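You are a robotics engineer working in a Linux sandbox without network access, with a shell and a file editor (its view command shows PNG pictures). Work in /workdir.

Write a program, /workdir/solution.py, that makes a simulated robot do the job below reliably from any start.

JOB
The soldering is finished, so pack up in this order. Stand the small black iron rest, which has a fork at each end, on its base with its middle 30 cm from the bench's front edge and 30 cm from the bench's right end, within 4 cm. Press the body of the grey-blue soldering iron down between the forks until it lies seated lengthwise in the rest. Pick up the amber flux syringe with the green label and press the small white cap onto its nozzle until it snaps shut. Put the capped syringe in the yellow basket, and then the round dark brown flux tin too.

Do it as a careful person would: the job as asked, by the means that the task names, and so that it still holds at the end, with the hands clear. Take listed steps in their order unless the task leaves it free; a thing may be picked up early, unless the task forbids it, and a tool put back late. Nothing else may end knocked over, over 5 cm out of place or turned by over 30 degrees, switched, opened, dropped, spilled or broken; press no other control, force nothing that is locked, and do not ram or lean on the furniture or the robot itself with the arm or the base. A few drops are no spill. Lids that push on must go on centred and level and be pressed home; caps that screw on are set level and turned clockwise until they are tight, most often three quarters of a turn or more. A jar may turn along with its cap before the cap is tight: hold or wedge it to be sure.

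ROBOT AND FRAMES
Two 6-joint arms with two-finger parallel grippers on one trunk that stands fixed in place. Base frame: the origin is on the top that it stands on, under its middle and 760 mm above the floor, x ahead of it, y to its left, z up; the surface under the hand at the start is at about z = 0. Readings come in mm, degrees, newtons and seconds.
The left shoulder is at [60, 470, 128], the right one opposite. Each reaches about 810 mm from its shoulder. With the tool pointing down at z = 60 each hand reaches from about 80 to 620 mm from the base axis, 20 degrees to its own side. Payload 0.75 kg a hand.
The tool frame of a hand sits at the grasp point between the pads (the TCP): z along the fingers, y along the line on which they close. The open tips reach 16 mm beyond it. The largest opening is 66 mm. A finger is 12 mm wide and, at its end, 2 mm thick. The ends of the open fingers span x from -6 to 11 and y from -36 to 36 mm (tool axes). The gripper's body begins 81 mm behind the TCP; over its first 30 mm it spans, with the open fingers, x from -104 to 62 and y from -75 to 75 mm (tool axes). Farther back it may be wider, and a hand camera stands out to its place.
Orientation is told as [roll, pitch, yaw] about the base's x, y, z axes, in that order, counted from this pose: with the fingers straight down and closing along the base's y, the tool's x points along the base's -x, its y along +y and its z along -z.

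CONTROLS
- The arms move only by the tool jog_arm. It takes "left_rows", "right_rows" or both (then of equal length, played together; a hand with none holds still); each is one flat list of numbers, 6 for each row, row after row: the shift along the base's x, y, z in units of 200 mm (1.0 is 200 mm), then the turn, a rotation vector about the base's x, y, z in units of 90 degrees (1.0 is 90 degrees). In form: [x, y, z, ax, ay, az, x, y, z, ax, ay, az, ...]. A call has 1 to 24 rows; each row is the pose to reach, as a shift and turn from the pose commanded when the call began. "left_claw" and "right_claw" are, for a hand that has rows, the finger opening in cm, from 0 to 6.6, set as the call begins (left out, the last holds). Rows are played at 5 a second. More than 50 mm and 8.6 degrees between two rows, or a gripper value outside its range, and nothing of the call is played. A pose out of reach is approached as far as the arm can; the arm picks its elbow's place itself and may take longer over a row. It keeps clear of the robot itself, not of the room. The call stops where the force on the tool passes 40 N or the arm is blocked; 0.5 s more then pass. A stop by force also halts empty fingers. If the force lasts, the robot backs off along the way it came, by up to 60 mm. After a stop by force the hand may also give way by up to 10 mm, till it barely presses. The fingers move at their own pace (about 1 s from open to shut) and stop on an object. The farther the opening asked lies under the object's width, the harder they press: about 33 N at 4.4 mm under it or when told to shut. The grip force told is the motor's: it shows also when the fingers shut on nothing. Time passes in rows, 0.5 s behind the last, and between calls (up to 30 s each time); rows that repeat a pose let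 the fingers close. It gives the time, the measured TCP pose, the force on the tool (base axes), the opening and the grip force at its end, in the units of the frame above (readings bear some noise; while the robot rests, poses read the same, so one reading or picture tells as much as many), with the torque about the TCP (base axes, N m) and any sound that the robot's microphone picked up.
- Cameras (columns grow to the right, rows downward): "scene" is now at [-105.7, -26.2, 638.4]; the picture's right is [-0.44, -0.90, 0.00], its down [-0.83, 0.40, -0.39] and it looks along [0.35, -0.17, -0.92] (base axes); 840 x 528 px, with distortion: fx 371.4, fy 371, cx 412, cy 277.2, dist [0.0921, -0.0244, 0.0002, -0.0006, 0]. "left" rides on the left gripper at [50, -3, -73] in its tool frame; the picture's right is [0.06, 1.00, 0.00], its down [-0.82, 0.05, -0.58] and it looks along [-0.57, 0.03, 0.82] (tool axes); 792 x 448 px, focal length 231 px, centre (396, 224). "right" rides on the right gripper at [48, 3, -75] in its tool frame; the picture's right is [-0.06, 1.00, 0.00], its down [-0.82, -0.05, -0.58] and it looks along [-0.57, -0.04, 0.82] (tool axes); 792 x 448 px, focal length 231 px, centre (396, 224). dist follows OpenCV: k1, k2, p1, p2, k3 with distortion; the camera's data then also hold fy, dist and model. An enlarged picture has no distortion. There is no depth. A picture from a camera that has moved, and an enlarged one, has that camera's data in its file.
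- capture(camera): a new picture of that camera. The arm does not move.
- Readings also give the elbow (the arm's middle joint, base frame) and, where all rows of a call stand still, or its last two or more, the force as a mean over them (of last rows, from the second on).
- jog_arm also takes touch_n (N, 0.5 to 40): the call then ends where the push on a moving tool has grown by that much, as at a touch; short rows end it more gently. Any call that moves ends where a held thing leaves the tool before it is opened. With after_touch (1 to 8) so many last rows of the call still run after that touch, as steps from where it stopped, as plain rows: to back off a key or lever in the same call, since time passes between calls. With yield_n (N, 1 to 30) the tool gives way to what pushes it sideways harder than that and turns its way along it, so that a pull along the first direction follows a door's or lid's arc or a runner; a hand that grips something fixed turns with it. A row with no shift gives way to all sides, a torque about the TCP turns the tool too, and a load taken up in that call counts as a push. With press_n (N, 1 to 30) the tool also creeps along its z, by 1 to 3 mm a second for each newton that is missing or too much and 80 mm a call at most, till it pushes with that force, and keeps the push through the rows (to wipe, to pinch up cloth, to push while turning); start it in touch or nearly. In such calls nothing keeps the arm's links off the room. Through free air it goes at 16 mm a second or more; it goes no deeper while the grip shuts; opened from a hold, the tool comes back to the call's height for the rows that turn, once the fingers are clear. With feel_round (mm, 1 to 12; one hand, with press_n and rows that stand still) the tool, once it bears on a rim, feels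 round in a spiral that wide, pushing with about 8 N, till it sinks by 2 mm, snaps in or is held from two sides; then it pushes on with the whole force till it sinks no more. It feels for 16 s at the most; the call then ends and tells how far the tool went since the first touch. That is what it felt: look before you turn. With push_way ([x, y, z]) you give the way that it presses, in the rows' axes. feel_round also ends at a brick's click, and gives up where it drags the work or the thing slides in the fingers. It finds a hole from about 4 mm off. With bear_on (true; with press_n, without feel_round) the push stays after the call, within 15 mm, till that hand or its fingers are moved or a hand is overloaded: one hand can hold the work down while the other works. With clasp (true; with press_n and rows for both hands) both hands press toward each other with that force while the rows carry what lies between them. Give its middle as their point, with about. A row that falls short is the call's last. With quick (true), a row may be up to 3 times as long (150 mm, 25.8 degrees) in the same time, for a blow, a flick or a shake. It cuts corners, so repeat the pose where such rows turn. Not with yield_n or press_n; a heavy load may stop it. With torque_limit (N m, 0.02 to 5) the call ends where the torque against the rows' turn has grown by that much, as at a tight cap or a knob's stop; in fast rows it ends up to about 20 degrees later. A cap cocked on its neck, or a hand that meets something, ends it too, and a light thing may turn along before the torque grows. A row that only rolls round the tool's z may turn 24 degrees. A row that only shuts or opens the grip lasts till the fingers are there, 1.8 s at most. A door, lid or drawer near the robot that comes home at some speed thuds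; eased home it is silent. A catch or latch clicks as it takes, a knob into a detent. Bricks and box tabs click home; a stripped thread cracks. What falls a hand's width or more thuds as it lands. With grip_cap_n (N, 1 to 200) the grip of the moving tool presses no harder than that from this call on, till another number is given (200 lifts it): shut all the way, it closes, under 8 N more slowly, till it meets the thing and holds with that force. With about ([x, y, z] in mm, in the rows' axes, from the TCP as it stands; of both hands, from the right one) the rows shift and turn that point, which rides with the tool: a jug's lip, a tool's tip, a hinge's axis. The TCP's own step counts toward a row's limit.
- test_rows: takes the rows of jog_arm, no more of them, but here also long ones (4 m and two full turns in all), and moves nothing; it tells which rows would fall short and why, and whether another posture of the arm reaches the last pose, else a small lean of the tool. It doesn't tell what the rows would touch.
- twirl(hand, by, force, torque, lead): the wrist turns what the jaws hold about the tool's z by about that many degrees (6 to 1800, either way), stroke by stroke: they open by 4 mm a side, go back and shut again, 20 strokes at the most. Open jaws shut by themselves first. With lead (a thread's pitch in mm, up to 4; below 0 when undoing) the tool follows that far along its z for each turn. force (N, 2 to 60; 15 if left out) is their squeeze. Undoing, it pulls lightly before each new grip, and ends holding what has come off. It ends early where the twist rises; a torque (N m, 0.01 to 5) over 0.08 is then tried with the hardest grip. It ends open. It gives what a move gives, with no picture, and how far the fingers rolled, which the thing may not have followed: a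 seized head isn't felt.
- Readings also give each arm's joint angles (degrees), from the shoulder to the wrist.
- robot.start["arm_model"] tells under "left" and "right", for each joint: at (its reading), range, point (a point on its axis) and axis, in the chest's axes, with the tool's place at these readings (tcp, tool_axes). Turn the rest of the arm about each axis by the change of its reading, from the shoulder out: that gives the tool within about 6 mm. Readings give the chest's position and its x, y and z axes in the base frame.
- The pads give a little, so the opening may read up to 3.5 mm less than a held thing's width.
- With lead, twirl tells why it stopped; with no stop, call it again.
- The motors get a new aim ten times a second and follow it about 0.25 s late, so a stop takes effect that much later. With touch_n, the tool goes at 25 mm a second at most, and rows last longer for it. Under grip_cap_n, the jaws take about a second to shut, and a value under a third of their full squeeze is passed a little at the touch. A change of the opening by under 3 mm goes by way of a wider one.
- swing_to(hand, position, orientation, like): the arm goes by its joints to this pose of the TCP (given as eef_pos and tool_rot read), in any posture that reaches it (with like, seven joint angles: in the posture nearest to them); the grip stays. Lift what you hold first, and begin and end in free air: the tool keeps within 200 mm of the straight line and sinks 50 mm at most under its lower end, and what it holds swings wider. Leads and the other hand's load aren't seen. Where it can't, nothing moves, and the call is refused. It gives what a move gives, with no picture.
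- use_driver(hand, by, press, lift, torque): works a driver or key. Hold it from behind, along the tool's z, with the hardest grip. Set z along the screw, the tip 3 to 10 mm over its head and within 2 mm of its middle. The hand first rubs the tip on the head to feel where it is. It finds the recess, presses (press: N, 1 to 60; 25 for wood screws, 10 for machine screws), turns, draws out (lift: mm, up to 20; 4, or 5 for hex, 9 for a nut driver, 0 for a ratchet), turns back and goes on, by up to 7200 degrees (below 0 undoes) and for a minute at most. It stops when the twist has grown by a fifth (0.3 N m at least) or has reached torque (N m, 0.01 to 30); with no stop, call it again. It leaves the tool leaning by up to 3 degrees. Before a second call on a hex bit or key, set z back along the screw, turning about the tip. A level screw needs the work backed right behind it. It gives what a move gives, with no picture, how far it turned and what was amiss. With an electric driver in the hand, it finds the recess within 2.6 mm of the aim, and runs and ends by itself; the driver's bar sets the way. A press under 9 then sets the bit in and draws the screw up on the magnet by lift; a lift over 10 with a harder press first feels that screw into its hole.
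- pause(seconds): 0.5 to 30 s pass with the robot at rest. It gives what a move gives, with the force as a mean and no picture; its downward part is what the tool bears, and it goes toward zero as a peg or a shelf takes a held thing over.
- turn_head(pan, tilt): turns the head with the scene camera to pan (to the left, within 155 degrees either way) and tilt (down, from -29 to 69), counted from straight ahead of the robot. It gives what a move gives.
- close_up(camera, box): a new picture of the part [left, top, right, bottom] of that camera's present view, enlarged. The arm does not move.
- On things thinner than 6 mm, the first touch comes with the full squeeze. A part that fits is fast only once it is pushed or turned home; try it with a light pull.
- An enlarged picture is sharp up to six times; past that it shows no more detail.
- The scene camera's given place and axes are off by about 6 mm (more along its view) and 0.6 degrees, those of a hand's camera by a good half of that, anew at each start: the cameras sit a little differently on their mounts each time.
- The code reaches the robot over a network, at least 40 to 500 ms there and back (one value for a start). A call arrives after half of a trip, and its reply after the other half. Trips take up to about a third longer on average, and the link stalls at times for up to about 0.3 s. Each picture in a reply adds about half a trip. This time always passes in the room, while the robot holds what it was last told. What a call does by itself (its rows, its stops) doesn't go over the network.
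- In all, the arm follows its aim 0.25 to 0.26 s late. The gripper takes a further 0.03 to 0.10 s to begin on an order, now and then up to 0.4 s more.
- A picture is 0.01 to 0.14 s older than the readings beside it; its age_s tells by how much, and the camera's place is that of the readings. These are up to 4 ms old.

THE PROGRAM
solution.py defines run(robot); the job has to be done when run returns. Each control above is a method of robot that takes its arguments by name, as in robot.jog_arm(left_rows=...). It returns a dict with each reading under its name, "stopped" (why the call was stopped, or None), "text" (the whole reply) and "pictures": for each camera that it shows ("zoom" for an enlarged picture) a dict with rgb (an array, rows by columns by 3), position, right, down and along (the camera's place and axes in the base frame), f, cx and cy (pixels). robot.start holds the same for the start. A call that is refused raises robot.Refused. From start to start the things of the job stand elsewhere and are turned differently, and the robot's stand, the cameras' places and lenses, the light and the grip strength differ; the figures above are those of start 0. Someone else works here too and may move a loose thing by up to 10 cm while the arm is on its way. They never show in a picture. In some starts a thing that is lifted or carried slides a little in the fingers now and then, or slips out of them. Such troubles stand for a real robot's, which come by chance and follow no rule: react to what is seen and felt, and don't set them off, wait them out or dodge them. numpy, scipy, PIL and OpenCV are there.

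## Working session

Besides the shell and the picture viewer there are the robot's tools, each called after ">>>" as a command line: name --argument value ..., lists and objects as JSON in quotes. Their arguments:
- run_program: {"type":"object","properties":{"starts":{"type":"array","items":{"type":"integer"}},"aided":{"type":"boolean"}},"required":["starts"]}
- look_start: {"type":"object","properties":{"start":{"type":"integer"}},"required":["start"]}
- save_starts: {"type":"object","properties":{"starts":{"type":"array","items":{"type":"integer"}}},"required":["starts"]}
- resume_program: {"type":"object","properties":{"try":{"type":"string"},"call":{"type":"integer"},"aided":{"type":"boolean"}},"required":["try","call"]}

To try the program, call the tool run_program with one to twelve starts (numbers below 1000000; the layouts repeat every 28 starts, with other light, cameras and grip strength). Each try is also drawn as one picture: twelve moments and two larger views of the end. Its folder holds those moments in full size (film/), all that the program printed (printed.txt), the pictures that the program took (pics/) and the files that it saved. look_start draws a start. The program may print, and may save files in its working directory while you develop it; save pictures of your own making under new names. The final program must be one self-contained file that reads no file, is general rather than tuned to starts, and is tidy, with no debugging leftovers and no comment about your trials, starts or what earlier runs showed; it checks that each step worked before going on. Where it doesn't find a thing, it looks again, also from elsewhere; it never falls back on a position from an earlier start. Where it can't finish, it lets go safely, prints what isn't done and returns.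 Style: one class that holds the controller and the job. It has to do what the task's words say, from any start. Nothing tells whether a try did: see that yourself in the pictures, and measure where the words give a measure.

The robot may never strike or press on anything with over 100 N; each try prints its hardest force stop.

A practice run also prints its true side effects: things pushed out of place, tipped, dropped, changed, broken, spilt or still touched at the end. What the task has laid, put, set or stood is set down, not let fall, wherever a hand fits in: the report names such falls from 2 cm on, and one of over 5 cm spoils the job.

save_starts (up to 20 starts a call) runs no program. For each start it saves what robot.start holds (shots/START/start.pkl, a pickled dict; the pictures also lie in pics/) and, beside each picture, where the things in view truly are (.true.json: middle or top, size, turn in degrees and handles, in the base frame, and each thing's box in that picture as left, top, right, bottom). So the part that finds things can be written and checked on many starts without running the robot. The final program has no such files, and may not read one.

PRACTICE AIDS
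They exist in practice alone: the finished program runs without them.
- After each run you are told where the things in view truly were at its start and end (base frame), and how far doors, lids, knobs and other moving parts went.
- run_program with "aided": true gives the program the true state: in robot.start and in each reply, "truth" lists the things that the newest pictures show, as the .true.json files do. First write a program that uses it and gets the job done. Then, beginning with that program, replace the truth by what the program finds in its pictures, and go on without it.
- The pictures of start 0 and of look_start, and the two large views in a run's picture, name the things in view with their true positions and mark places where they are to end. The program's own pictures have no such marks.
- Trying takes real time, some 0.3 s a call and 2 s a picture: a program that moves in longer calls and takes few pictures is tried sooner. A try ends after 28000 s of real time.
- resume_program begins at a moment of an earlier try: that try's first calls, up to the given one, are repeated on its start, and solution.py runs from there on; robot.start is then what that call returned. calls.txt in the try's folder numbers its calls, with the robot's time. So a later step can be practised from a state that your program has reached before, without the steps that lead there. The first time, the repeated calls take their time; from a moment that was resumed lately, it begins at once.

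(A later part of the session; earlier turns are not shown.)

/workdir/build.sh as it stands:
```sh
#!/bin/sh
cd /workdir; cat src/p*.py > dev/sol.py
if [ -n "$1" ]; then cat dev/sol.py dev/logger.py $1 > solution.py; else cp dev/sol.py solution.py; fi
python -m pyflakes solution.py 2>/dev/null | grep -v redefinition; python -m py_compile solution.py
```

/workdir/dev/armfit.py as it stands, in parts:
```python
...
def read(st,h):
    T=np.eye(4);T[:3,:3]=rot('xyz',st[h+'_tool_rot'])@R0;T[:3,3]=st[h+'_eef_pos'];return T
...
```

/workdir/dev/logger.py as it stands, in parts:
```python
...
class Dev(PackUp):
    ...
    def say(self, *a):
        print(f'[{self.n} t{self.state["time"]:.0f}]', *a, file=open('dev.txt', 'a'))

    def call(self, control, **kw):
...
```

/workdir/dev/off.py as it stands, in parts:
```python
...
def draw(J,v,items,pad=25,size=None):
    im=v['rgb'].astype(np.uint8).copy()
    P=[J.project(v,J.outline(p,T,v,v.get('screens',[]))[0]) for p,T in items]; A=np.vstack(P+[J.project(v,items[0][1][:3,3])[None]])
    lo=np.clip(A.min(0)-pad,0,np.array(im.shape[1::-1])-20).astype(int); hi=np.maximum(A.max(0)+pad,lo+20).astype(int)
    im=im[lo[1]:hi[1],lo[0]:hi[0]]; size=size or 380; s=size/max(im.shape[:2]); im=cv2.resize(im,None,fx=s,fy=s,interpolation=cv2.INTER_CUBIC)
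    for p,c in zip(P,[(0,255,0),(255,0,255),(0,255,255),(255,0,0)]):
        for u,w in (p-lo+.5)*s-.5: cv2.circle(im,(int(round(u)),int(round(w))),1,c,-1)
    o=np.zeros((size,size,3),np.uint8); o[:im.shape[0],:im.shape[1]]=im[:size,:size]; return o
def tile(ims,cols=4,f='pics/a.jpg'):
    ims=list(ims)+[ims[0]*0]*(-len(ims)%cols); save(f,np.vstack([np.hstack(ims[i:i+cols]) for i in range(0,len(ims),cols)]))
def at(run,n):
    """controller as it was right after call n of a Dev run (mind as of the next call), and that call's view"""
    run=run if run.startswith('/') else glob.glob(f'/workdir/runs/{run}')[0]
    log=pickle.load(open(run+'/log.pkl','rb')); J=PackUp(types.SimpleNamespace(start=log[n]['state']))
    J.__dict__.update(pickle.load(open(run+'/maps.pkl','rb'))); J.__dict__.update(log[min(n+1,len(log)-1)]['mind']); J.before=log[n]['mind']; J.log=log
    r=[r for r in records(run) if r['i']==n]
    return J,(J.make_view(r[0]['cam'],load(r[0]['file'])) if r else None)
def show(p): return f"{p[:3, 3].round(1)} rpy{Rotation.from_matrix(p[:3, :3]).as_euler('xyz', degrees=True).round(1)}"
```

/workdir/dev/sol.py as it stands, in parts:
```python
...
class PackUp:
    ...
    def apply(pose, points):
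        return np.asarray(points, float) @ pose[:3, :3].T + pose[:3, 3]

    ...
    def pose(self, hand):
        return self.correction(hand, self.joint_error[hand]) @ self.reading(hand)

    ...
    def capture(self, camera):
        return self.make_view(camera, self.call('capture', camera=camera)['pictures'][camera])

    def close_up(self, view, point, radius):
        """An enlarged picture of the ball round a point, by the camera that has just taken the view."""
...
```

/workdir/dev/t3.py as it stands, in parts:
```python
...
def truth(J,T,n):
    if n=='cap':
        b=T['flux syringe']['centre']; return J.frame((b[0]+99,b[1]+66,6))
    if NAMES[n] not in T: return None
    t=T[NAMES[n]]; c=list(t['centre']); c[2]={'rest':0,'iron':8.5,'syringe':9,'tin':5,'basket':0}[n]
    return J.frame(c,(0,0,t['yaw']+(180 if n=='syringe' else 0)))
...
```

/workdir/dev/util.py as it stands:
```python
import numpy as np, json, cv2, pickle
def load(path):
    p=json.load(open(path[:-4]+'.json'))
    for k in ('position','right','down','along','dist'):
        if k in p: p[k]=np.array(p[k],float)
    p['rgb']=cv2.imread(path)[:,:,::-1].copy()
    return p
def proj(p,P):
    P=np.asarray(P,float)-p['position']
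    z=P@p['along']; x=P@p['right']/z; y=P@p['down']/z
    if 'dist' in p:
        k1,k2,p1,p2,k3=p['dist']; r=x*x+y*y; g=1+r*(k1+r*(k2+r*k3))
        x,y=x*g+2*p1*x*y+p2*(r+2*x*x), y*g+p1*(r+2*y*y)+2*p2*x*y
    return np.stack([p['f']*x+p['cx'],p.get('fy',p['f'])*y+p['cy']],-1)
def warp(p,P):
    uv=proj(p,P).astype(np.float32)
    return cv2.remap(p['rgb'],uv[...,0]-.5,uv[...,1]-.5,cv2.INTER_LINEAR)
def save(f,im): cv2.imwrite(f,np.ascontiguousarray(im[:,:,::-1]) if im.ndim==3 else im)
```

```bash
cd /workdir && cat src/p4.py src/p5.py
```

```text
    # ------------------------------------------------------------------ planning

    def obstacles(self, hand, *skip):
        """Points on everything that a hand has to keep clear of."""
        items = self.scenery(hand, *skip) + [(self.pose(other), self.shapes['wrist']) for other in SIDE if other not in (hand, *skip)]
        return np.vstack([self.clutter, *(self.apply(pose, self.skin(part)) for pose, parts in items for part in parts)])

    def hand_shape(self, opening, loads):
        held = [part for name, pose in loads.items() for part in self.moved(pose, self.shapes[name])]
        return [*self.fingers(opening), *self.shapes['wrist'], *held]

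    def clearance(self, hand, pose, parts, obstacles):
        """The room that the forearm and the hand, made of these parts, have at a pose."""
        forearm = self.links(hand, self.solve(hand, pose))[0]
        over_bench = min(self.apply(pose, part['points'])[:, 2].min() for part in self.shapes['wrist'])
        return min(over_bench, self.gap(pose, parts, obstacles), self.gap(forearm, self.shapes['forearm'], obstacles))

    def ease(self, hand, poses, parts, obstacles):
        """From 0 to 1, how much room the joints and the hand have at all these poses; below 0 if they have none."""
        ease = min(1, *(self.joint_room(hand, pose) / 12 for pose in poses))
        for pose in poses:
            if ease > 0:
                ease = min(ease, self.clearance(hand, pose, parts, obstacles) / SAFE_GAP)
        return ease

    @staticmethod
    def eased(count):
        """Shares of a way that takes 'count' steps at full pace, with a gentle start and end."""
        paces = np.convolve(np.ones(int(count) + 1), (1, 1, 1, 0.3))
        return np.cumsum(paces) / paces.sum()

    def arc(self, hand, start, end):
        """Poses close together on the way from one set of joint angles to another."""
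        poses = [self.links(hand, joints)[1] for joints in np.linspace(start, end, 11)]
        steps = np.array([self.step_to(*pair) for pair in zip(poses, poses[1:])])
        count = 10 * max(norm(steps[:, :3], axis=1).max() / 28, norm(steps[:, 3:], axis=1).max() / 6.5)
        return [self.links(hand, start + share * (end - start))[1] for share in self.eased(count)]

    def route(self, hand, end, parts):
        """The lowest clear way to a pose, as legs: up and inward, across, and down."""
        start, obstacles = self.pose(hand), self.obstacles(hand)
        needed = min(SAFE_GAP, *(self.clearance(hand, pose, parts, obstacles) - 1 for pose in (start, end)))
        routes = []
        for lift, pull in sorted(product(range(0, 201, 25), (0, 50, 100, 160)), key=sum):
            stations = [self.solve(hand, start), self.solve(hand, end)]
            for pose in (start, end) if lift or pull else ():
                inward = (SHOULDER[hand] - pose[:3, 3])[:2]
                rise = max(0, min(start[2, 3], end[2, 3]) + lift - pose[2, 3])
                joints = self.solve(hand, self.frame((*inward * pull / norm(inward), rise)) @ pose)
                stations.insert(-1, np.clip(joints, JOINT_LOW + self.joint_error[hand], JOINT_HIGH + self.joint_error[hand]))
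            legs = [self.arc(hand, *pair) for pair in zip(stations, stations[1:]) if not np.allclose(*pair, atol=0.05)]
            room = min((self.clearance(hand, pose, parts, obstacles) for leg in legs for pose in leg), default=needed)
            if room >= needed:
                return legs
            routes.append((room, legs))
        return max(routes, key=lambda route: route[0])[1]

    # ------------------------------------------------------------------ moving

    def drive(self, hand, aims, **options):
        """Command sets of joint angles that lie close together, and wait for the arm."""
        last = self.joints(hand) + self.lead[hand]
        for first in range(0, len(aims), 21):
            start, *ends = (self.links(hand, joints)[1] @ self.frame(-TCP_TO_TIPS) for joints in (last, *aims[first:first + 21]))
            rows = np.array([self.step_to(start, end) for end in (*ends, ends[-1], ends[-1])]) / (200, 200, 200, 90, 90, 90)
            self.lead[hand] = np.zeros(6)
            stopped = self.call('jog_arm', **{f'{hand}_rows': rows.ravel().tolist()}, **options)['stopped']
            self.require(not stopped, f'the {hand} arm was stopped: {stopped}')
            last = aims[first:first + 21][-1]
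        self.lead[hand] = last - self.joints(hand)

    @staticmethod
    def dead_band(joints):
        """The least and the greatest lead of each joint's command at which friction holds the joint still."""
        shoulder, forearm = np.radians(np.cumsum(joints[1:3]))
        reach = (UPPER_ARM @ (np.cos(shoulder), 0, np.sin(shoulder)) + FOREARM * np.sin(forearm)) / 1000
        sag = np.array([0, 1.25 - 4.3 * reach, 0.1 - 1.4 * reach, 0, 0, 0])
        friction = np.array([0.1, 0.25 + 1.9 * reach, 0.42, 0.22, 0.26, 0.05])
        return sag - friction, sag + friction

    def follow(self, hand, poses):
        """Move through poses that lie close together, leading each joint by its sag and friction."""
        path = np.array([self.solve(hand, pose) for pose in (self.pose(hand), *poses)])
        path += self.joints(hand) - path[0]
        leads = [np.clip(self.lead[hand], *self.dead_band(path[0]))]
        for before, joints in zip(path, path[1:]):
            leads.append(np.clip(leads[-1] + 12 * (joints - before), *self.dead_band(joints)))
        self.lead[hand] = leads[0]
        self.drive(hand, path[1:] + leads[1:])
        self.lead[hand] = np.where(np.ptp(path, axis=0) > 0.5, leads[-1], self.lead[hand])

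    def slide(self, hand, end, stride=10):
        """Move straight to a pose."""
        start = self.pose(hand)
        step = self.step_to(start, end)
        count = max(norm(step[:3]) / stride, norm(step[3:]) / 4)
        self.follow(hand, [self.stepped(start, share * step) for share in self.eased(count)])

    def settle(self, hand, pose, tolerance=1.0):
        """Move straight to a pose, and make up for what the soft joints leave undone."""
        for _ in range(4):
            error = self.step_to(self.pose(hand), pose)
            if norm(error[:3]) < tolerance and norm(error[3:]) < 2 * tolerance:
                return
            self.slide(hand, pose)
            self.require(norm(self.step_to(self.pose(hand), pose)[:3]) < 13, f'the {hand} hand is held up')

    def press(self, hand, force):
        """Press straight down on what the hand or its load touches, with about this many newtons, and ease off."""
        joints = self.joints(hand)
        heights = np.array([self.links(hand, joints + turn)[1][2, 3] for turn in np.eye(7, 6) * 0.1])
        levers = (heights[-1] - heights[:-1]) / np.radians(0.1) / 1000
        start = joints + self.lead[hand]
        self.drive(hand, np.linspace(start, start + force * levers / STIFFNESS, 6)[1:])
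        joints = self.joints(hand)
        self.drive(hand, joints + np.linspace(self.lead[hand], np.mean(self.dead_band(joints), axis=0), 4)[1:])

    def travel(self, hand, pose):
        for leg in self.route(hand, pose, self.hand_shape(self.opening(hand), self.loads[hand])):
            self.follow(hand, leg)

    def set_claw(self, hand, opening):
        self.drive(hand, [self.joints(hand) + self.lead[hand]], **{f'{hand}_claw': min(opening, 66) / 10})

    def park(self, hand):
        """Take a hand to its own side, out of the way of the other and of the head camera."""
        self.travel(hand, self.pointing_down(SHOULDER[hand] + (170, 110 * SIDE[hand], 50), 180 + 33 * SIDE[hand]))

    @staticmethod
    def require(condition, trouble):
        if not condition:
            raise RuntimeError(trouble)

    # ------------------------------------------------------------------ picking up and setting down

    def grips(self, name):
        """Hand poses in a thing's own frame that take it off the bench, the upright ones first."""
        yaws = range(0, 360, 15 if name in ROUND else 180)
        return [self.pointing_down(GRIP_POINT[name], yaw, pitch) for pitch in (0, 15, -15) for yaw in yaws]

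    def plan(self, hand, name, grips, goals):
        """The grip and the goal with which a hand can best move a thing, and how easily; earlier ones are preferred."""
        obstacles, best = self.obstacles(hand, name, *SIDE), (0, None, None)
        empty = self.hand_shape(min(WIDTH[name] + PLAY, 66), {})
        for grip in grips:
            pick = self.places[name] @ grip
            taking = self.ease(hand, (pick, self.raised(pick, HOVER)), empty, obstacles)
            for goal in goals:
                if taking > best[0] + 0.1:
                    ease = min(taking, self.ease(hand, (goal @ grip, self.raised(goal @ grip, HOVER)), empty, obstacles))
                    best = (ease, grip, goal) if ease > best[0] + 0.1 else best
        return best

    def remeasure(self, name, hand):
        """Measure a thing from close by, and make sure that it is still there."""
        view = self.look(hand)
        spread = (3, 3, 4 if name == 'rest' else 1, 0.3, 0.3, 0 if name in ROUND else 2)
        pose, quality = self.fit(self.shapes[name], self.places[name], [view], spread, self.scenery(name))
        self.require(quality > 0.4, f'the {name} is not where it was')
        self.places[name] = pose

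    def pick(self, hand, name, grip):
        self.set_claw(hand, WIDTH[name] + PLAY)
        self.travel(hand, self.raised(self.places[name] @ grip, HOVER))
        for height in (HOVER, 18):
            self.settle(hand, self.raised(self.places[name] @ grip, height), 2.5)
            self.remeasure(name, hand)
        self.settle(hand, self.places[name] @ grip)
        self.set_claw(hand, 0)
        self.loads[hand][name] = inv(self.pose(hand)) @ self.places.pop(name)
        self.slide(hand, self.raised(self.pose(hand), HOVER))
        self.measure_load(name, hand)

    def measure_load(self, name, hand):
        view = self.look(hand)
        pose, quality = self.fit(self.shapes[name], self.pose(hand) @ self.loads[hand][name], [view], (2, 2, 2, 3, 3, 3), self.scenery(name))
        self.loads[hand][name] = inv(self.pose(hand)) @ pose

    def survey(self):
        self.calibrate_head()
        self.corner = self.find_corner()
        for name in LOOKS:
            self.find(name)

    def calibrate(self, hand):
        for yaw in (0, 40, -40):
            self.travel(hand, self.pointing_down(SHOULDER[hand] + (40, 230 * SIDE[hand], 20), yaw - 90 * SIDE[hand]))
            if self.calibrate_hand(self.capture(hand)):
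                return
        self.require(False, f'the {hand} camera cannot be calibrated')
```

```bash
cd /workdir && cat dev/e1.py dev/logger.py dev/off.py
```

```text
def put(J, hand, name, goal, force, lift=16):
    aim = lambda: goal @ inv(J.loads[hand][name])
    J.travel(hand, J.raised(aim(), 30))
    J.settle(hand, J.raised(aim(), lift + 4), 2)
    J.measure_load(name, hand)
    if name == 'iron':
        J.remeasure('rest', 'right')
        goal = J.places['rest'] @ J.frame((-19, 0, 26.5))
    J.settle(hand, J.raised(aim(), lift - 3))
    J.slide(hand, J.raised(aim(), -1), 4)
    J.press(hand, force)
    J.say('pressed', J.step_to(aim(), J.pose(hand)), J.log[-2]['state'][hand + '_wrist_force'], J.state[hand + '_wrist_force'])
    return goal


def let_go(J, hand, name, goal):
    J.places[name] = goal; J.loads[hand].clear()
    J.set_claw(hand, WIDTH[name] + 16)
    J.slide(hand, J.raised(J.pose(hand), 45))


def main(J):
    J.survey()
    J.calibrate('left')
    J.park('left')
    J.calibrate('right')
    goal = J.corner @ J.frame((300, 300, 0))
    for name in ('rest', 'iron'):
        ease, grip, goal = J.plan('right', name, J.grips(name), [goal])
        J.pick('right', name, grip)
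        goal = put(J, 'right', name, goal, 2 if name == 'rest' else 14)
        let_go(J, 'right', name, goal)
        J.remeasure(name, 'right')
        goal = J.places['rest'] @ J.frame((-19, 0, 26.5))
    J.park('right')
    grip = J.pointing_down((2, 0, -4.5), 0, 28)
    J.say('ease', J.plan('left', 'syringe', [grip], [J.places['syringe']])[0])
    J.pick('left', 'syringe', grip)
    J.say('load', show(J.loads['left']['syringe']))
    obstacles = J.obstacles('left'); parts = J.hand_shape(18, J.loads['left']); opts = []
    for x, y, yaw in product(range(-100, 300, 30), range(-200, 100, 30), range(0, 360, 15)):
        goal = J.frame((x, y, 43), (0, 0, yaw)) @ J.frame(turn=(0, -90, 0)); aim = goal @ inv(J.loads['left']['syringe'])
        if J.apply(inv(J.corner), (x, y, 0))[0] > 50:
            e = J.ease('left', (aim, J.raised(aim, 30)), parts, obstacles)
            if e > 0: opts.append((round(e, 1), J.joint_room('left', aim), x, y, yaw, goal))
    opts.sort(key=lambda o: o[:2], reverse=True); J.say(len(opts), [o[:5] for o in opts[:10]])
    put(J, 'left', 'syringe', opts[0][-1], 2, 10)
    ease, grip, _ = J.plan('right', 'cap', J.grips('cap'), [J.places['cap']])
    obstacles = J.obstacles('right', 'cap')
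    grip = max(J.grips('cap')[:24], key=lambda g: (round(J.ease('right', [J.places['cap'] @ g], J.hand_shape(33, {}), obstacles), 1), -abs(J.solve('right', J.places['cap'] @ g)[5])))
    J.pick('right', 'cap', grip)
    J.say('load', show(J.loads['right']['cap']))
    off = J.loads['right']['cap'][:3, 3]
    def aim(yaw, h):
        top = J.apply(J.pose('left') @ J.loads['left']['syringe'], (46 + h, 0, 0))
        return J.pointing_down(top, yaw) @ J.frame(-off)
    obstacles = J.obstacles('right', 'syringe')
    rooms = [(round(min(J.clearance('right', aim(y, 0), J.hand_shape(33, {}), obstacles), J.joint_room('right', aim(y, 0)))), -abs(J.solve('right', aim(y, 0))[5]).round(), y) for y in range(0, 360, 15)]
    J.say(rooms); yaw = max(rooms)[2]
    J.travel('right', aim(yaw, 35))
    for h in (22, 10):
        J.settle('right', aim(yaw, h), 1.5)
        view = J.look('right'); S = J.pose('left') @ J.loads['left']['syringe']
        detail = J.close_up(view, J.apply(S, (40, 0, 0)), 35)
        S, q = J.fit(J.shapes['syringe'], S, [detail], (0.3, 2, 2, 0, 2, 2), J.scenery('syringe'))
        J.loads['left']['syringe'] = inv(J.pose('left')) @ S
        C, q = J.fit(J.shapes['cap'], J.pose('right') @ J.loads['right']['cap'], [detail], (1, 1, .5, 1, 1, 0), J.scenery('cap'))
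        J.loads['right']['cap'] = inv(J.pose('right')) @ C; off = J.loads['right']['cap'][:3, 3]
        J.close_up(J.capture('left'), J.apply(S, (45, 0, 0)), 25)
    J.settle('right', aim(yaw, 6), .7)
    J.slide('right', aim(yaw, -1), 3)
    for force in (5, 10, 15, 22, 30):
        J.press('right', force)
        J.say('pressed', force, J.step_to(aim(yaw, 0), J.pose('right')), J.log[-2]['state']['right_wrist_force'], J.state['right_wrist_force'])
        J.close_up(J.capture('left'), J.apply(S, (45, 0, 0)), 25)
        J.say(J.truth.get('syringe cap'), J.truth.get('flux syringe'))
    let_go(J, 'right', 'cap', C)
    J.close_up(J.capture('left'), J.apply(S, (45, 0, 0)), 25)


import pickle, time, traceback
np.set_printoptions(suppress=True, precision=1, linewidth=200)
TRUE = {'rest': 'soldering iron rest', 'iron': 'cordless soldering iron', 'syringe': 'flux syringe', 'tin': 'burnt flux tin', 'basket': 'yellow basket', 'cap': 'syringe cap'}


def show(p):
    return f"{p[:3, 3]} rpy{Rotation.from_matrix(p[:3, :3]).as_euler('xyz', degrees=True)}"


class Dev(PackUp):
    verbose = True

    def __init__(self, robot):
        self.log, self.truth, self.n = [], {}, 0
        super().__init__(robot)
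        self.note(robot.start, 'start', {})

    def note(self, r, name, kw):
        for t in r.get('truth') or []:
            self.truth[t['name']] = t
        self.log.append(dict(name=name, kw=kw, state={k: v for k, v in self.state.items() if k not in ('pictures', 'truth', 'arm_model')}, truth=r.get('truth'),
                             pics={c: {k: v for k, v in p.items() if k != 'rgb'} for c, p in (r.get('pictures') or {}).items()},
                             mind=pickle.loads(pickle.dumps({k: getattr(self, k) for k in ('mount', 'joint_error', 'loads', 'places')}))))

    def say(self, *a):
        print(f'[{self.n} t{self.state["time"]:.0f}]', *a, file=open('dev.txt', 'a'))

    def call(self, control, **kw):
        self.n += 1
        r = super().call(control, **kw)
        self.note(r, control, kw)
        extra = [l for l in r['text'].split('\n') if l and not l.startswith(('time', 'left_', 'right_', 'chest', 'head', 'left joints', 'right joints'))]
        if control not in ('capture', 'close_up', 'test_rows') and (extra or r['stopped']):
            self.say(control, 'TEXT', extra, r['stopped'])
        return r

    def slide(self, hand, end, *a, **k):
        start = self.pose(hand)
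        r = super().slide(hand, end, *a, **k)
        if self.verbose:
            self.say('  slide', hand, self.step_to(start, end)[:3], 'left', self.step_to(self.pose(hand), end), 'F', self.state[hand + '_wrist_force'], k or '')
        return r

    def travel(self, hand, pose, *a, **k):
        super().travel(hand, pose, *a, **k)
        self.say('travel', hand, show(pose), 'q', self.solve(hand, pose).round(), 'left', self.step_to(self.pose(hand), pose))

    def set_claw(self, hand, opening, **k):
        super().set_claw(hand, opening, **k)
        self.say('claw', hand, round(opening), '->', self.opening(hand), self.state[hand + '_grasp_force'], 'at', self.pose(hand)[:3, 3])

    def register(self, view, doubt):
        before = self.pose(view['camera'])
        r = super().register(view, doubt)
        if self.verbose or not r:
            self.say('  register', view['camera'], r, self.step_to(before, self.pose(view['camera'])))
        return r

    def fit(self, parts, pose, views, spread, screens):
        r = super().fit(parts, pose, views, spread, screens)
        name = next((n for n, s in self.shapes.items() if s is parts), '?')
        if views[0]['dist'] is None:
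            t = self.truth.get(TRUE.get(name), {})
            self.say('  fit', name, [v['camera'] for v in views], show(r[0]), f'q{r[1]:.2f}', 'moved', self.step_to(pose, r[0]), *(('true', t['centre'], t['yaw'], t['tilt']) if t else ()))
        return r

    def dump(self):
        pickle.dump(self.log, open('log.pkl', 'wb'))
        pickle.dump({k: getattr(self, k) for k in ('grain', 'wood', 'corner', 'clutter')}, open('maps.pkl', 'wb'))


def run(robot):
    J = Dev(robot)
    try:
        main(J)
    except Exception:
        J.say(traceback.format_exc()); print(traceback.format_exc().split('\n')[-2])
    J.dump()
    J.say('cpu', time.process_time())
import sys,glob,time,pickle,types; sys.path.insert(0,'/workdir/dev')
from util import load,save
from sol import *
np.set_printoptions(suppress=True,linewidth=200,precision=2)
def records(run):
    log=[l for l in pickle.load(open(run+'/log.pkl','rb'))]
    out=[]; F={c:iter(sorted(glob.glob(f'{run}/pics/*_{c}.png'),key=lambda f:int(f.split('/')[-1].split('_')[0]))) for c in ('scene','left','right','zoom')}
    for i,l in enumerate(log):
        for c in l['pics']:
            out.append(dict(l,i=i,file=next(F[c],None),cam=c if c!='zoom' else l['kw']['camera'],zoom=c=='zoom'))
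    return out
def view(J,r):
    J.state.update(r['state']); return J.make_view(r['cam'],load(r['file']))
def boot(run,n=5):
    R=records(run)
    J=PackUp(types.SimpleNamespace(start=R[0]['state']))
    S=[r for r in R if r['cam']=='scene' and not r['zoom']]
    S=S[1:6] if len(S)>5 else ([S[0]]*2+S[1:])[-5:]
    it=iter(S); J.look_round=lambda *a: view(J,next(it))
    J.calibrate_head(); del J.look_round
    return J,R
def draw(J,v,items,pad=25,size=None):
    im=v['rgb'].astype(np.uint8).copy()
    P=[J.project(v,J.outline(p,T,v,v.get('screens',[]))[0]) for p,T in items]; A=np.vstack(P+[J.project(v,items[0][1][:3,3])[None]])
    lo=np.clip(A.min(0)-pad,0,np.array(im.shape[1::-1])-20).astype(int); hi=np.maximum(A.max(0)+pad,lo+20).astype(int)
    im=im[lo[1]:hi[1],lo[0]:hi[0]]; size=size or 380; s=size/max(im.shape[:2]); im=cv2.resize(im,None,fx=s,fy=s,interpolation=cv2.INTER_CUBIC)
    for p,c in zip(P,[(0,255,0),(255,0,255),(0,255,255),(255,0,0)]):
        for u,w in (p-lo+.5)*s-.5: cv2.circle(im,(int(round(u)),int(round(w))),1,c,-1)
    o=np.zeros((size,size,3),np.uint8); o[:im.shape[0],:im.shape[1]]=im[:size,:size]; return o
def tile(ims,cols=4,f='pics/a.jpg'):
    ims=list(ims)+[ims[0]*0]*(-len(ims)%cols); save(f,np.vstack([np.hstack(ims[i:i+cols]) for i in range(0,len(ims),cols)]))
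def at(run,n):
    """controller as it was right after call n of a Dev run (mind as of the next call), and that call's view"""
    run=run if run.startswith('/') else glob.glob(f'/workdir/runs/{run}')[0]
    log=pickle.load(open(run+'/log.pkl','rb')); J=PackUp(types.SimpleNamespace(start=log[n]['state']))
    J.__dict__.update(pickle.load(open(run+'/maps.pkl','rb'))); J.__dict__.update(log[min(n+1,len(log)-1)]['mind']); J.before=log[n]['mind']; J.log=log
    r=[r for r in records(run) if r['i']==n]
    return J,(J.make_view(r[0]['cam'],load(r[0]['file'])) if r else None)
def show(p): return f"{p[:3, 3].round(1)} rpy{Rotation.from_matrix(p[:3, :3]).as_euler('xyz', degrees=True).round(1)}"
```

```bash
cd /workdir && ls runs/013_start0 runs/013_start0/pics | head -150 && sed -n '/claw right 33/,$p' runs/013_start0/dev.txt | cut -c1-260 | tail -70
```

```text
runs/013_start0:
calls.txt
dev.txt
film
film.png
log.pkl
maps.pkl
pics
printed.txt
solution.py

runs/013_start0/pics:
000_left.json
000_left.png
000_right.json
000_right.png
000_scene.json
000_scene.png
002_scene.json
002_scene.png
004_scene.json
004_scene.png
006_scene.json
006_scene.png
008_scene.json
008_scene.png
010_scene.json
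010_scene.png
011_scene.json
011_scene.png
012_zoom.json
012_zoom.png
013_scene.json
013_scene.png
014_zoom.json
014_zoom.png
015_scene.json
015_scene.png
016_zoom.json
016_zoom.png
017_scene.json
017_scene.png
018_zoom.json
018_zoom.png
019_scene.json
019_scene.png
020_zoom.json
020_zoom.png
021_scene.json
021_scene.png
022_zoom.json
022_zoom.png
025_left.json
025_left.png
029_right.json
029_right.png
033_right.json
033_right.png
035_right.json
035_right.png
044_right.json
044_right.png
050_right.json
050_right.png
059_right.json
059_right.png
065_right.json
065_right.png
067_right.json
067_right.png
072_right.json
072_right.png
076_right.json
076_right.png
077_right.json
077_right.png
086_right.json
086_right.png
093_left.json
093_left.png
096_left.json
096_left.png
104_left.json
104_left.png
112_left.json
112_left.png
125_right.json
125_right.png
127_right.json
127_right.png
135_right.json
135_right.png
139_right.json
139_right.png
140_zoom.json
140_zoom.png
141_left.json
141_left.png
142_zoom.json
142_zoom.png
144_right.json
144_right.png
145_zoom.json
145_zoom.png
146_left.json
146_left.png
147_zoom.json
147_zoom.png
156_left.json
156_left.png
157_zoom.json
157_zoom.png
160_left.json
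160_left.png
161_zoom.json
161_zoom.png
165_left.json
165_left.png
166_zoom.json
166_zoom.png
169_left.json
169_left.png
170_zoom.json
170_zoom.png
[100 t207] claw right 33 -> 33.0 0.0 at [ 228.5 -360.9  179.5]
[101 t212] travel right [ 221.1 -101.4   48.5] rpy[-180.    0. -120.] q [ 66.  16. 101.   0.  63.   6.] left [-2.3 -2.8  0.4 -0.5  0.2  0. ]
[102 t214]   slide right [-2.3 -2.8  0.4] left [ 1.1 -0.   0.8  0.3 -0.1  0. ] F [6.8, 14.5, -4.0] 
[103 t214]   register right True [-0.9 -1.1 -0.5  0.   0.3 -0.1]
[103 t214]   fit cap ['right'] [ 221.4 -100.9    5.5] rpy[ -0.    0.1 180. ] q0.84 moved [ 0.3  0.5 -0.5  0.  -0.1  0. ] true [220.0, -100.0, 6.0] -90.0 0
[104 t217]   slide right [  2.3   1.6 -26.2] left [-0.1  0.7 -1.2  0.1 -0.   0.1] F [0.4, 1.3, 6.0] 
[105 t217]   register right True [-0.4  0.3  0.1  0.1 -0.   0.1]
[105 t217]   fit cap ['right'] [ 221.7 -100.5    4.7] rpy[  0.    0.1 180. ] q0.89 moved [ 0.3  0.4 -0.8 -0.  -0.  -0. ] true [220.0, -100.0, 6.0] -90.0 0
[106 t220]   slide right [  0.6   0.8 -20. ] left [ 0.2  0.7  1.  -0.1  0.   0. ] F [-1.9, -1.8, 3.8] 
[107 t222]   slide right [0.2 0.7 1. ] left [ 0.5  0.9  0.6  0.3  0.  -0.2] F [-3.9, -12.9, 1.2] 
[108 t224]   slide right [0.5 0.9 0.6] left [ 1.2 -1.5 -0.3 -0.1 -0.2  0. ] F [-3.8, -8.4, 0.1] 
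[109 t226]   slide right [ 1.2 -1.5 -0.3] left [-0.  -0.6 -0.1 -0.  -0.  -0.2] F [1.7, 6.8, -5.0] 
[110 t227] claw right 0 -> 11.9 33.1 at [222.2 -99.9   2.4]
[111 t230]   slide right [ 0.  0. 45.] left [-0.6 -0.5  0.1 -0.1 -0.2  0.1] F [-0.7, 0.1, -9.4] 
[112 t230]   register right True [ 0.3 -0.4 -0.   0.2 -0.1  0. ]
[112 t230]   fit cap ['right'] [ 224.3 -100.    48.1] rpy[  -2.9   -3.1 -179.3] q0.84 moved [ 1.7  0.4 -1.4  2.6  3.1  0.7] true [222.0, -100.0, 52.0] -87.0 1
[112 t230] load [-0.4 -1.2 -1. ] rpy[177.5   3.2  59.4]
[112 t230] [(8, np.float64(-89.0), 0), (1, np.float64(-104.0), 15), (-10, np.float64(-119.0), 30), (-9, np.float64(-134.0), 45), (1, np.float64(-149.0), 60), (2, np.float64(-164.0), 75), (-8, np.float64(-179.0), 90), (3, np.float64(-166.0), 105), (11, np.float
[113 t236] travel right [ 50.7  70.  123. ] rpy[180.   0. -15.] q [ 91.  41.  44.   0.  95. -74.] left [-1.7 -1.4 -1.   0.4 -0.2  0.2]
[114 t238]   slide right [ -1.6  -1.1 -14. ] left [ 0.4  0.1 -1.3 -0.1 -0.1 -0.1] F [-1.6, 27.8, 3.7] 
[115 t238]   register right True [ 0.4 -2.8  0.6 -0.3  0.2 -0.4]
[116 t238]   fit syringe ['right'] [49.8 72.3 42.7] rpy[  8.6 -89.3 -38.8] q0.80 moved [-1.4  0.6 -0.2  0.4  0.9  0. ] true [49.0, 73.0, 43.0] -32.0 0
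[116 t238]   fit cap ['right'] [ 49.6  68.4 112.7] rpy[ -3.   -3.4 -74.7] q0.86 moved [-1.1 -0.2 -0.1 -0.1  0.2 -0. ] true [51.0, 68.0, 117.0] 18.0 1
[119 t242]   slide right [  0.7   3.4 -14. ] left [ 0.7  0.4  1.1  0.2 -0.3  0.2] F [0.0, 2.8, 6.2] 
[120 t242]   register right True [-0.1 -0.1 -0.1 -0.   0.1  0.1]
[121 t242]   fit syringe ['right'] [50.  72.3 42.6] rpy[ 10.7 -89.4 -40.9] q0.78 moved [ 0.1 -0.  -0.1 -0.  -0.  -0. ] true [49.0, 73.0, 44.0] -32.0 0
[121 t242]   fit cap ['right'] [49.7 71.5 97.2] rpy[ -3.5  -3.6 -74.6] q0.80 moved [ 0.1  0.1 -0.4 -0.4  0.4 -0. ] true [51.0, 72.0, 101.0] 18.0 1
[124 t246]   slide right [ 0.7  0.4 -2.6] left [-0.   0.3  4.4  0.2  0.2 -0.2] F [0.9, 8.3, 0.5] 
[125 t248]   slide right [-0.   0.3  4.4] left [ 1.  -0.6 -4.2 -0.3 -0.2 -0.1] F [-1.0, 13.2, -3.7] 
[126 t250]   slide right [ 1.  -0.6 -4.2] left [-1.2  1.5  1.4  0.1  0.3 -0.1] F [-0.3, 1.9, 3.9] 
[127 t252]   slide right [-1.2  1.5  1.4] left [ 0.   1.4  1.6  0.6 -0.  -0.1] F [1.0, -26.5, -4.9] 
[128 t254]   slide right [-0.1  1.5 -5.3] left [-0.1  1.3 -0.2  0.5  0.  -0.2] F [-0.3, 10.9, -0.1] 
[130 t258] pressed 5 [-0.1 -1.8 -0.5 -0.2 -0.1  0.1] [-0.5, 10.9, 4.4] [0.3, -7.7, -1.9]
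[132 t258] {'name': 'syringe cap', 'centre': [51.0, 71.0, 92.0], 'size': [13.0, 13.0, 12.0], 'yaw': 19.0, 'tilt': 1, 'foot_top_z': [86.0, 98.0]} {'name': 'flux syringe', 'centre': [50.0, 74.0, 43.0], 'size': [18.0, 24.0, 86.0], 'yaw': -32.0, 'tilt': 1, 'foot_t
[134 t263] pressed 10 [ 0.2 -2.1 -0.8 -0.1 -0.1  0.1] [1.3, -14.2, 4.1] [-0.3, -6.9, -1.8]
[136 t263] {'name': 'syringe cap', 'centre': [51.0, 71.0, 92.0], 'size': [13.0, 13.0, 12.0], 'yaw': 20.0, 'tilt': 0, 'foot_top_z': [86.0, 98.0]} {'name': 'flux syringe', 'centre': [50.0, 74.0, 43.0], 'size': [18.0, 24.0, 86.0], 'yaw': -32.0, 'tilt': 0, 'foot_t
[138 t268] pressed 15 [ 0.3 -1.8 -1.2  0.4 -0.2  0.1] [1.1, -10.5, 10.6] [-1.3, 24.3, 9.4]
[140 t268] {'name': 'syringe cap', 'centre': [51.0, 72.0, 91.0], 'size': [13.0, 13.0, 12.0], 'yaw': 21.0, 'tilt': 1, 'foot_top_z': [85.0, 98.0]} {'name': 'flux syringe', 'centre': [50.0, 74.0, 43.0], 'size': [18.0, 24.0, 86.0], 'yaw': -32.0, 'tilt': 0, 'foot_t
[142 t272] pressed 22 [ 0.5 -1.8 -2.4  0.5 -0.2  0.1] [-0.4, -2.5, 18.7] [-1.3, 23.4, 9.4]
[144 t272] {'name': 'syringe cap', 'centre': [52.0, 72.0, 91.0], 'size': [13.0, 13.0, 12.0], 'yaw': 29.0, 'tilt': 2, 'foot_top_z': [85.0, 98.0]} {'name': 'flux syringe', 'centre': [50.0, 74.0, 43.0], 'size': [18.0, 24.0, 86.0], 'yaw': -32.0, 'tilt': 0, 'foot_t
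[145 t275] jog_arm TEXT ['stops so far: 1, the hardest at 40 N', 'stopped in row 7 (right hand): the force on the tool passed its limit at 40 N (the readings are from after the stop); the commanded pose is now the measured one'] stopped in row 7 (right hand): 
[145 t275] Traceback (most recent call last):
  File "solution.py", line 872, in run
    main(J)
    ~~~~^^^
  File "solution.py", line 951, in main
    J.press('right', force)
    ~~~~~~~^^^^^^^^^^^^^^^^
  File "solution.py", line 719, in press
    self.drive(hand, np.linspace(start, start + force * levers / STIFFNESS, 6)[1:])
    ~~~~~~~~~~^^^^^^^^^^^^^^^^^^^^^^^^^^^^^^^^^^^^^^^^^^^^^^^^^^^^^^^^^^^^^^^^^^^^^
  File "solution.py", line 673, in drive
    self.require(not stopped, f'the {hand} arm was stopped: {stopped}')
    ~~~~~~~~~~~~^^^^^^^^^^^^^^^^^^^^^^^^^^^^^^^^^^^^^^^^^^^^^^^^^^^^^^^
  File "solution.py", line 737, in require
    raise RuntimeError(trouble)
RuntimeError: the right arm was stopped: stopped in row 7 (right hand): the force on the tool passed its limit at 40 N (the readings are from after the stop); the commanded pose is now the measured one

[145 t275] cpu 32.028352747
```

```bash
cd /workdir && cat mont.py; P=runs/013_start0/pics; python mont.py pics/a.jpg 3 0.8 $P/140_zoom.png $P/142_zoom.png $P/145_zoom.png $P/147_zoom.png $P/157_zoom.png $P/170_zoom.png; python -c "
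from PIL import Image; print(Image.open('pics/a.jpg').size)"
```

```text
import sys
from PIL import Image
# usage: mont.py out cols scale files...
out,cols,sc=sys.argv[1],int(sys.argv[2]),float(sys.argv[3])
ims=[Image.open(f).convert('RGB') for f in sys.argv[4:]]
from PIL import ImageDraw
ims=[i.resize((int(i.width*sc),int(i.height*sc)),Image.LANCZOS) for i in ims]
w=max(i.width for i in ims);h=max(i.height for i in ims)
M=Image.new('RGB',(w*cols,h*((len(ims)+cols-1)//cols)))
for k,i in enumerate(ims):
    ImageDraw.Draw(i).text((3,3),sys.argv[4+k].split('/')[-1],fill=(255,0,255))
    M.paste(i,((k%cols)*w,(k//cols)*h))
M.save(out,quality=88)
(1899, 716)
```

View /workdir/pics/a.jpg

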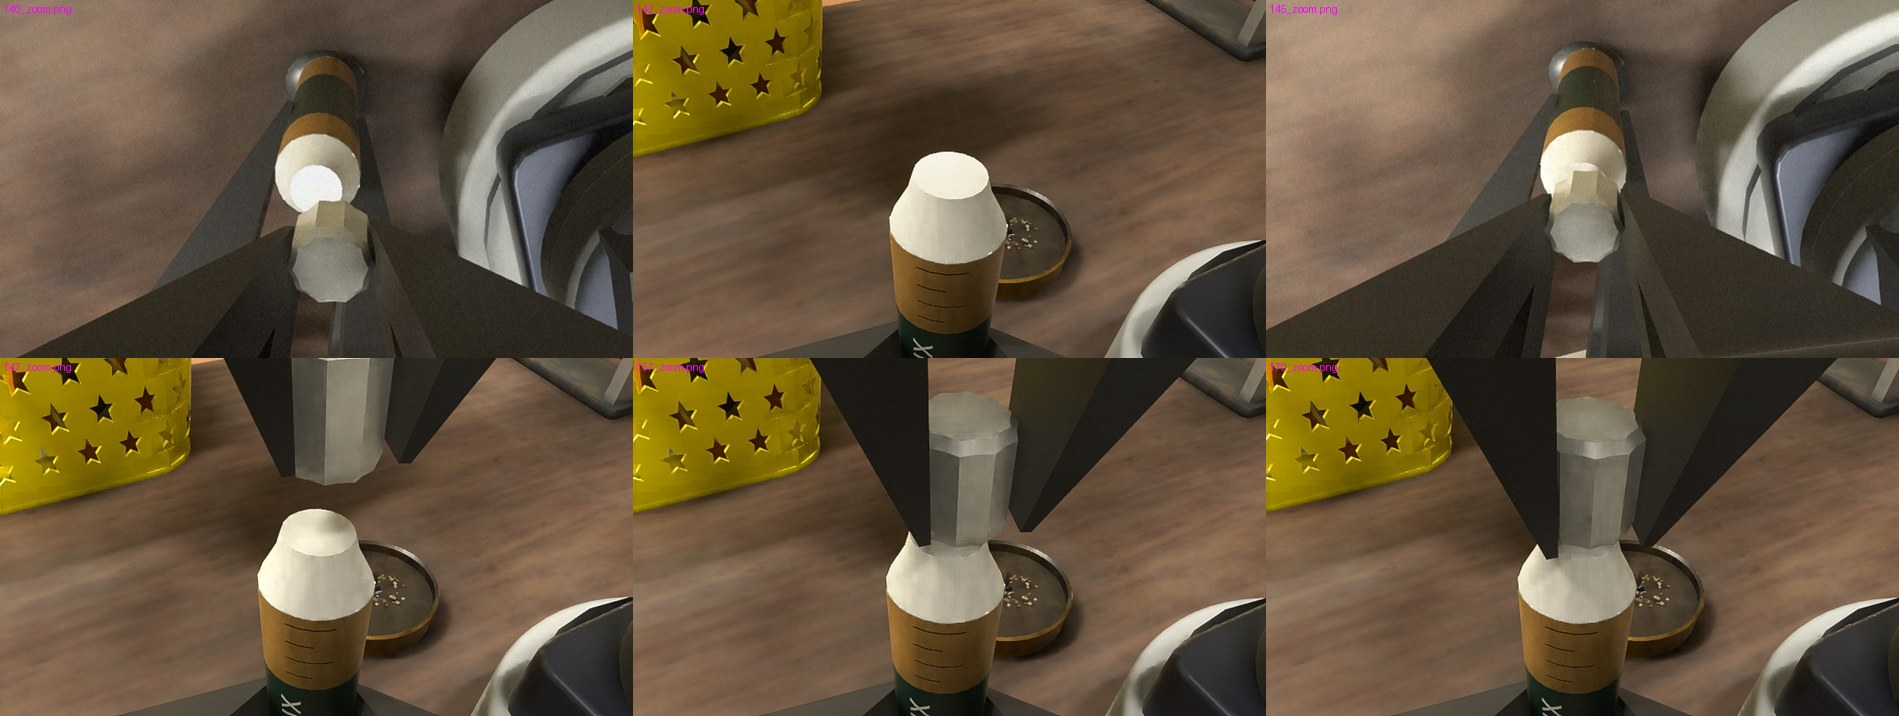

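```bash
cd /workdir && sed -n '108,128p' runs/013_start0/calls.txt | cut -c1-120; cat > dev/t10.py <<'E'
from off import *
ims=[]
for n in (116,121,123,132):
    J,v=at('013_start0',n)
    S=J.pose('left')@J.loads['left']['syringe']; C=J.pose('right')@J.loads['right']['cap']
    print(n,v['camera'],v['pose'][:3,3],show(S),show(C), v['rgb'].shape, v['focal'], v['centre'])
    ims.append(draw(J,v,[(J.shapes['cap'],C),(J.shapes['syringe'][3:],S)],pad=60,size=700))
tile(ims,2)
E
python dev/t10.py
```

```text
108 223.7 s jog_arm
109 225.6 s jog_arm
110 227.4 s jog_arm
111 230.1 s jog_arm
112 230.3 s capture
113 236.1 s jog_arm
114 238.2 s jog_arm
115 238.5 s capture
116 239.2 s close_up
117 239.7 s capture
118 240.0 s close_up
119 242.3 s jog_arm
120 242.6 s capture
121 243.3 s close_up
122 243.8 s capture
123 244.3 s close_up
124 246.3 s jog_arm
125 248.3 s jog_arm
126 250.2 s jog_arm
127 252.2 s jog_arm
128 254.4 s jog_arm
116 right [ 91.49  50.08 199.75] [49.8 72.3 42.7] rpy[  8.6 -89.3 -38.8] [ 49.6  68.4 112.7] rpy[ -3.   -3.4 -74.7] (448, 792, 3) [773. 773.] [447.3 420.8]
121 right [ 91.5   53.5  184.02] [50.  72.3 42.6] rpy[ 10.7 -89.4 -40.9] [49.7 71.5 97.2] rpy[ -3.5  -3.6 -74.6] (448, 792, 3) [695.2 695.2] [428.6 366.3]
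123 left [  0.41 101.78 124.07] [50.  72.3 42.6] rpy[ 10.7 -89.4 -40.9] [49.7 71.5 97.2] rpy[ -3.5  -3.6 -74.6] (448, 792, 3) [563. 563.] [407.7 544.9]
132 left [  0.43 102.16 123.77] [49.9 73.  42.3] rpy[  7.9 -89.2 -38. ] [50.3 70.7 87.8] rpy[ -3.1  -3.7 -74.3] (448, 792, 3) [569.2 569.2] [402.9 550.9]
```

View /workdir/pics/a.jpg

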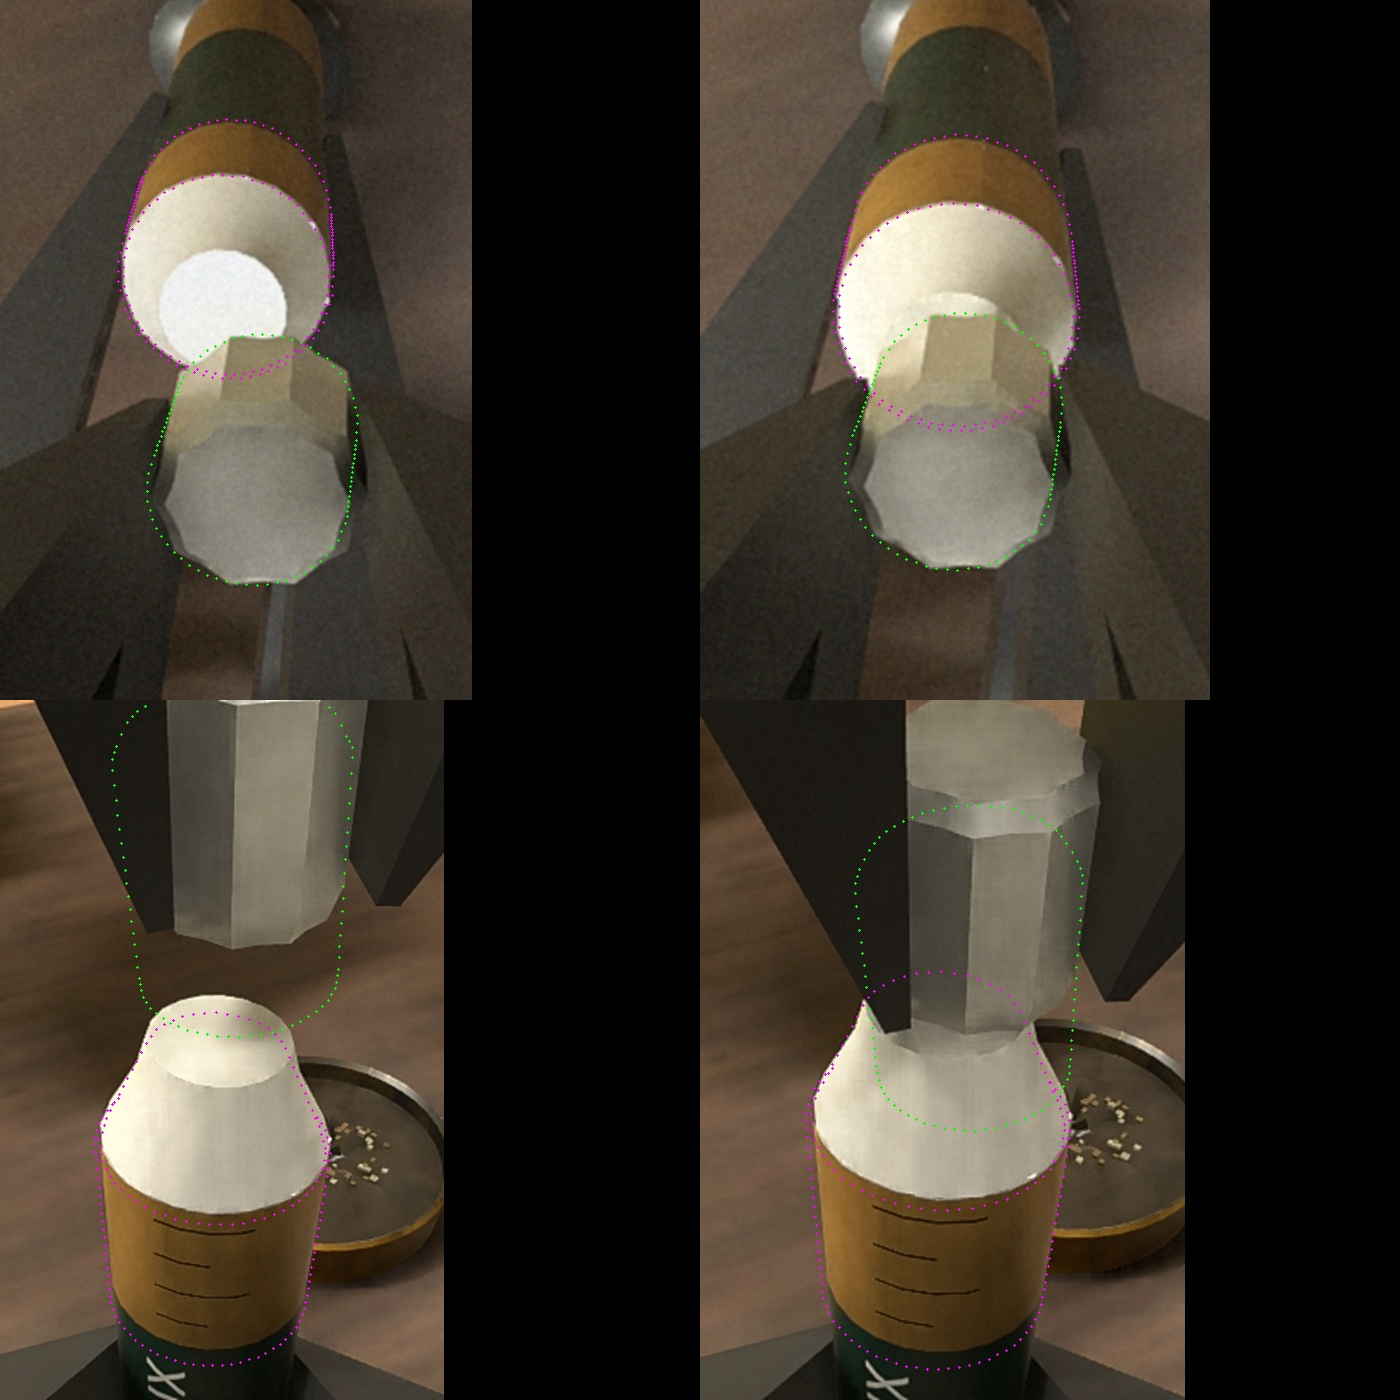

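```bash
cd /workdir && python - <<'E'
import re
s=open('dev/logger.py').read()
s=s.replace("('mount', 'joint_error', 'loads', 'places')","('mount', 'joint_error', 'loads', 'places', 'lead')")
s=s.replace("    def dump(self):","""    def restore(self, run, n):
        log = pickle.load(open(f'/workdir/runs/{run}/log.pkl', 'rb'))
        self.__dict__.update(pickle.load(open(f'/workdir/runs/{run}/maps.pkl', 'rb')))
        self.__dict__.update(log[min(n + 1, len(log) - 1)]['mind'])
        self.state = {**log[n]['state'], **self.robot.start}

    def dump(self):""")
open('dev/logger.py','w').write(s)
E
cat > dev/e3.py <<'E'


def main(J):
    J.restore('013_start0', 128)
    S = J.pose('left') @ J.loads['left']['syringe']
    def tell():
        J.close_up(J.capture('left'), J.apply(S, (45, 0, 0)), 25)
        J.say(show(J.pose('right')), J.state['right_wrist_force'], J.state['left_wrist_force'], J.truth.get('syringe cap'), J.truth.get('flux syringe'))
    tell()
    J.call('jog_arm', right_rows=[0] * 6 * 6, press_n=15, feel_round=4)
    tell()
    J.call('jog_arm', right_rows=[0] * 6 * 10, press_n=25)
    tell()
E
./build.sh dev/e3.py
```

```text
(no output)
```

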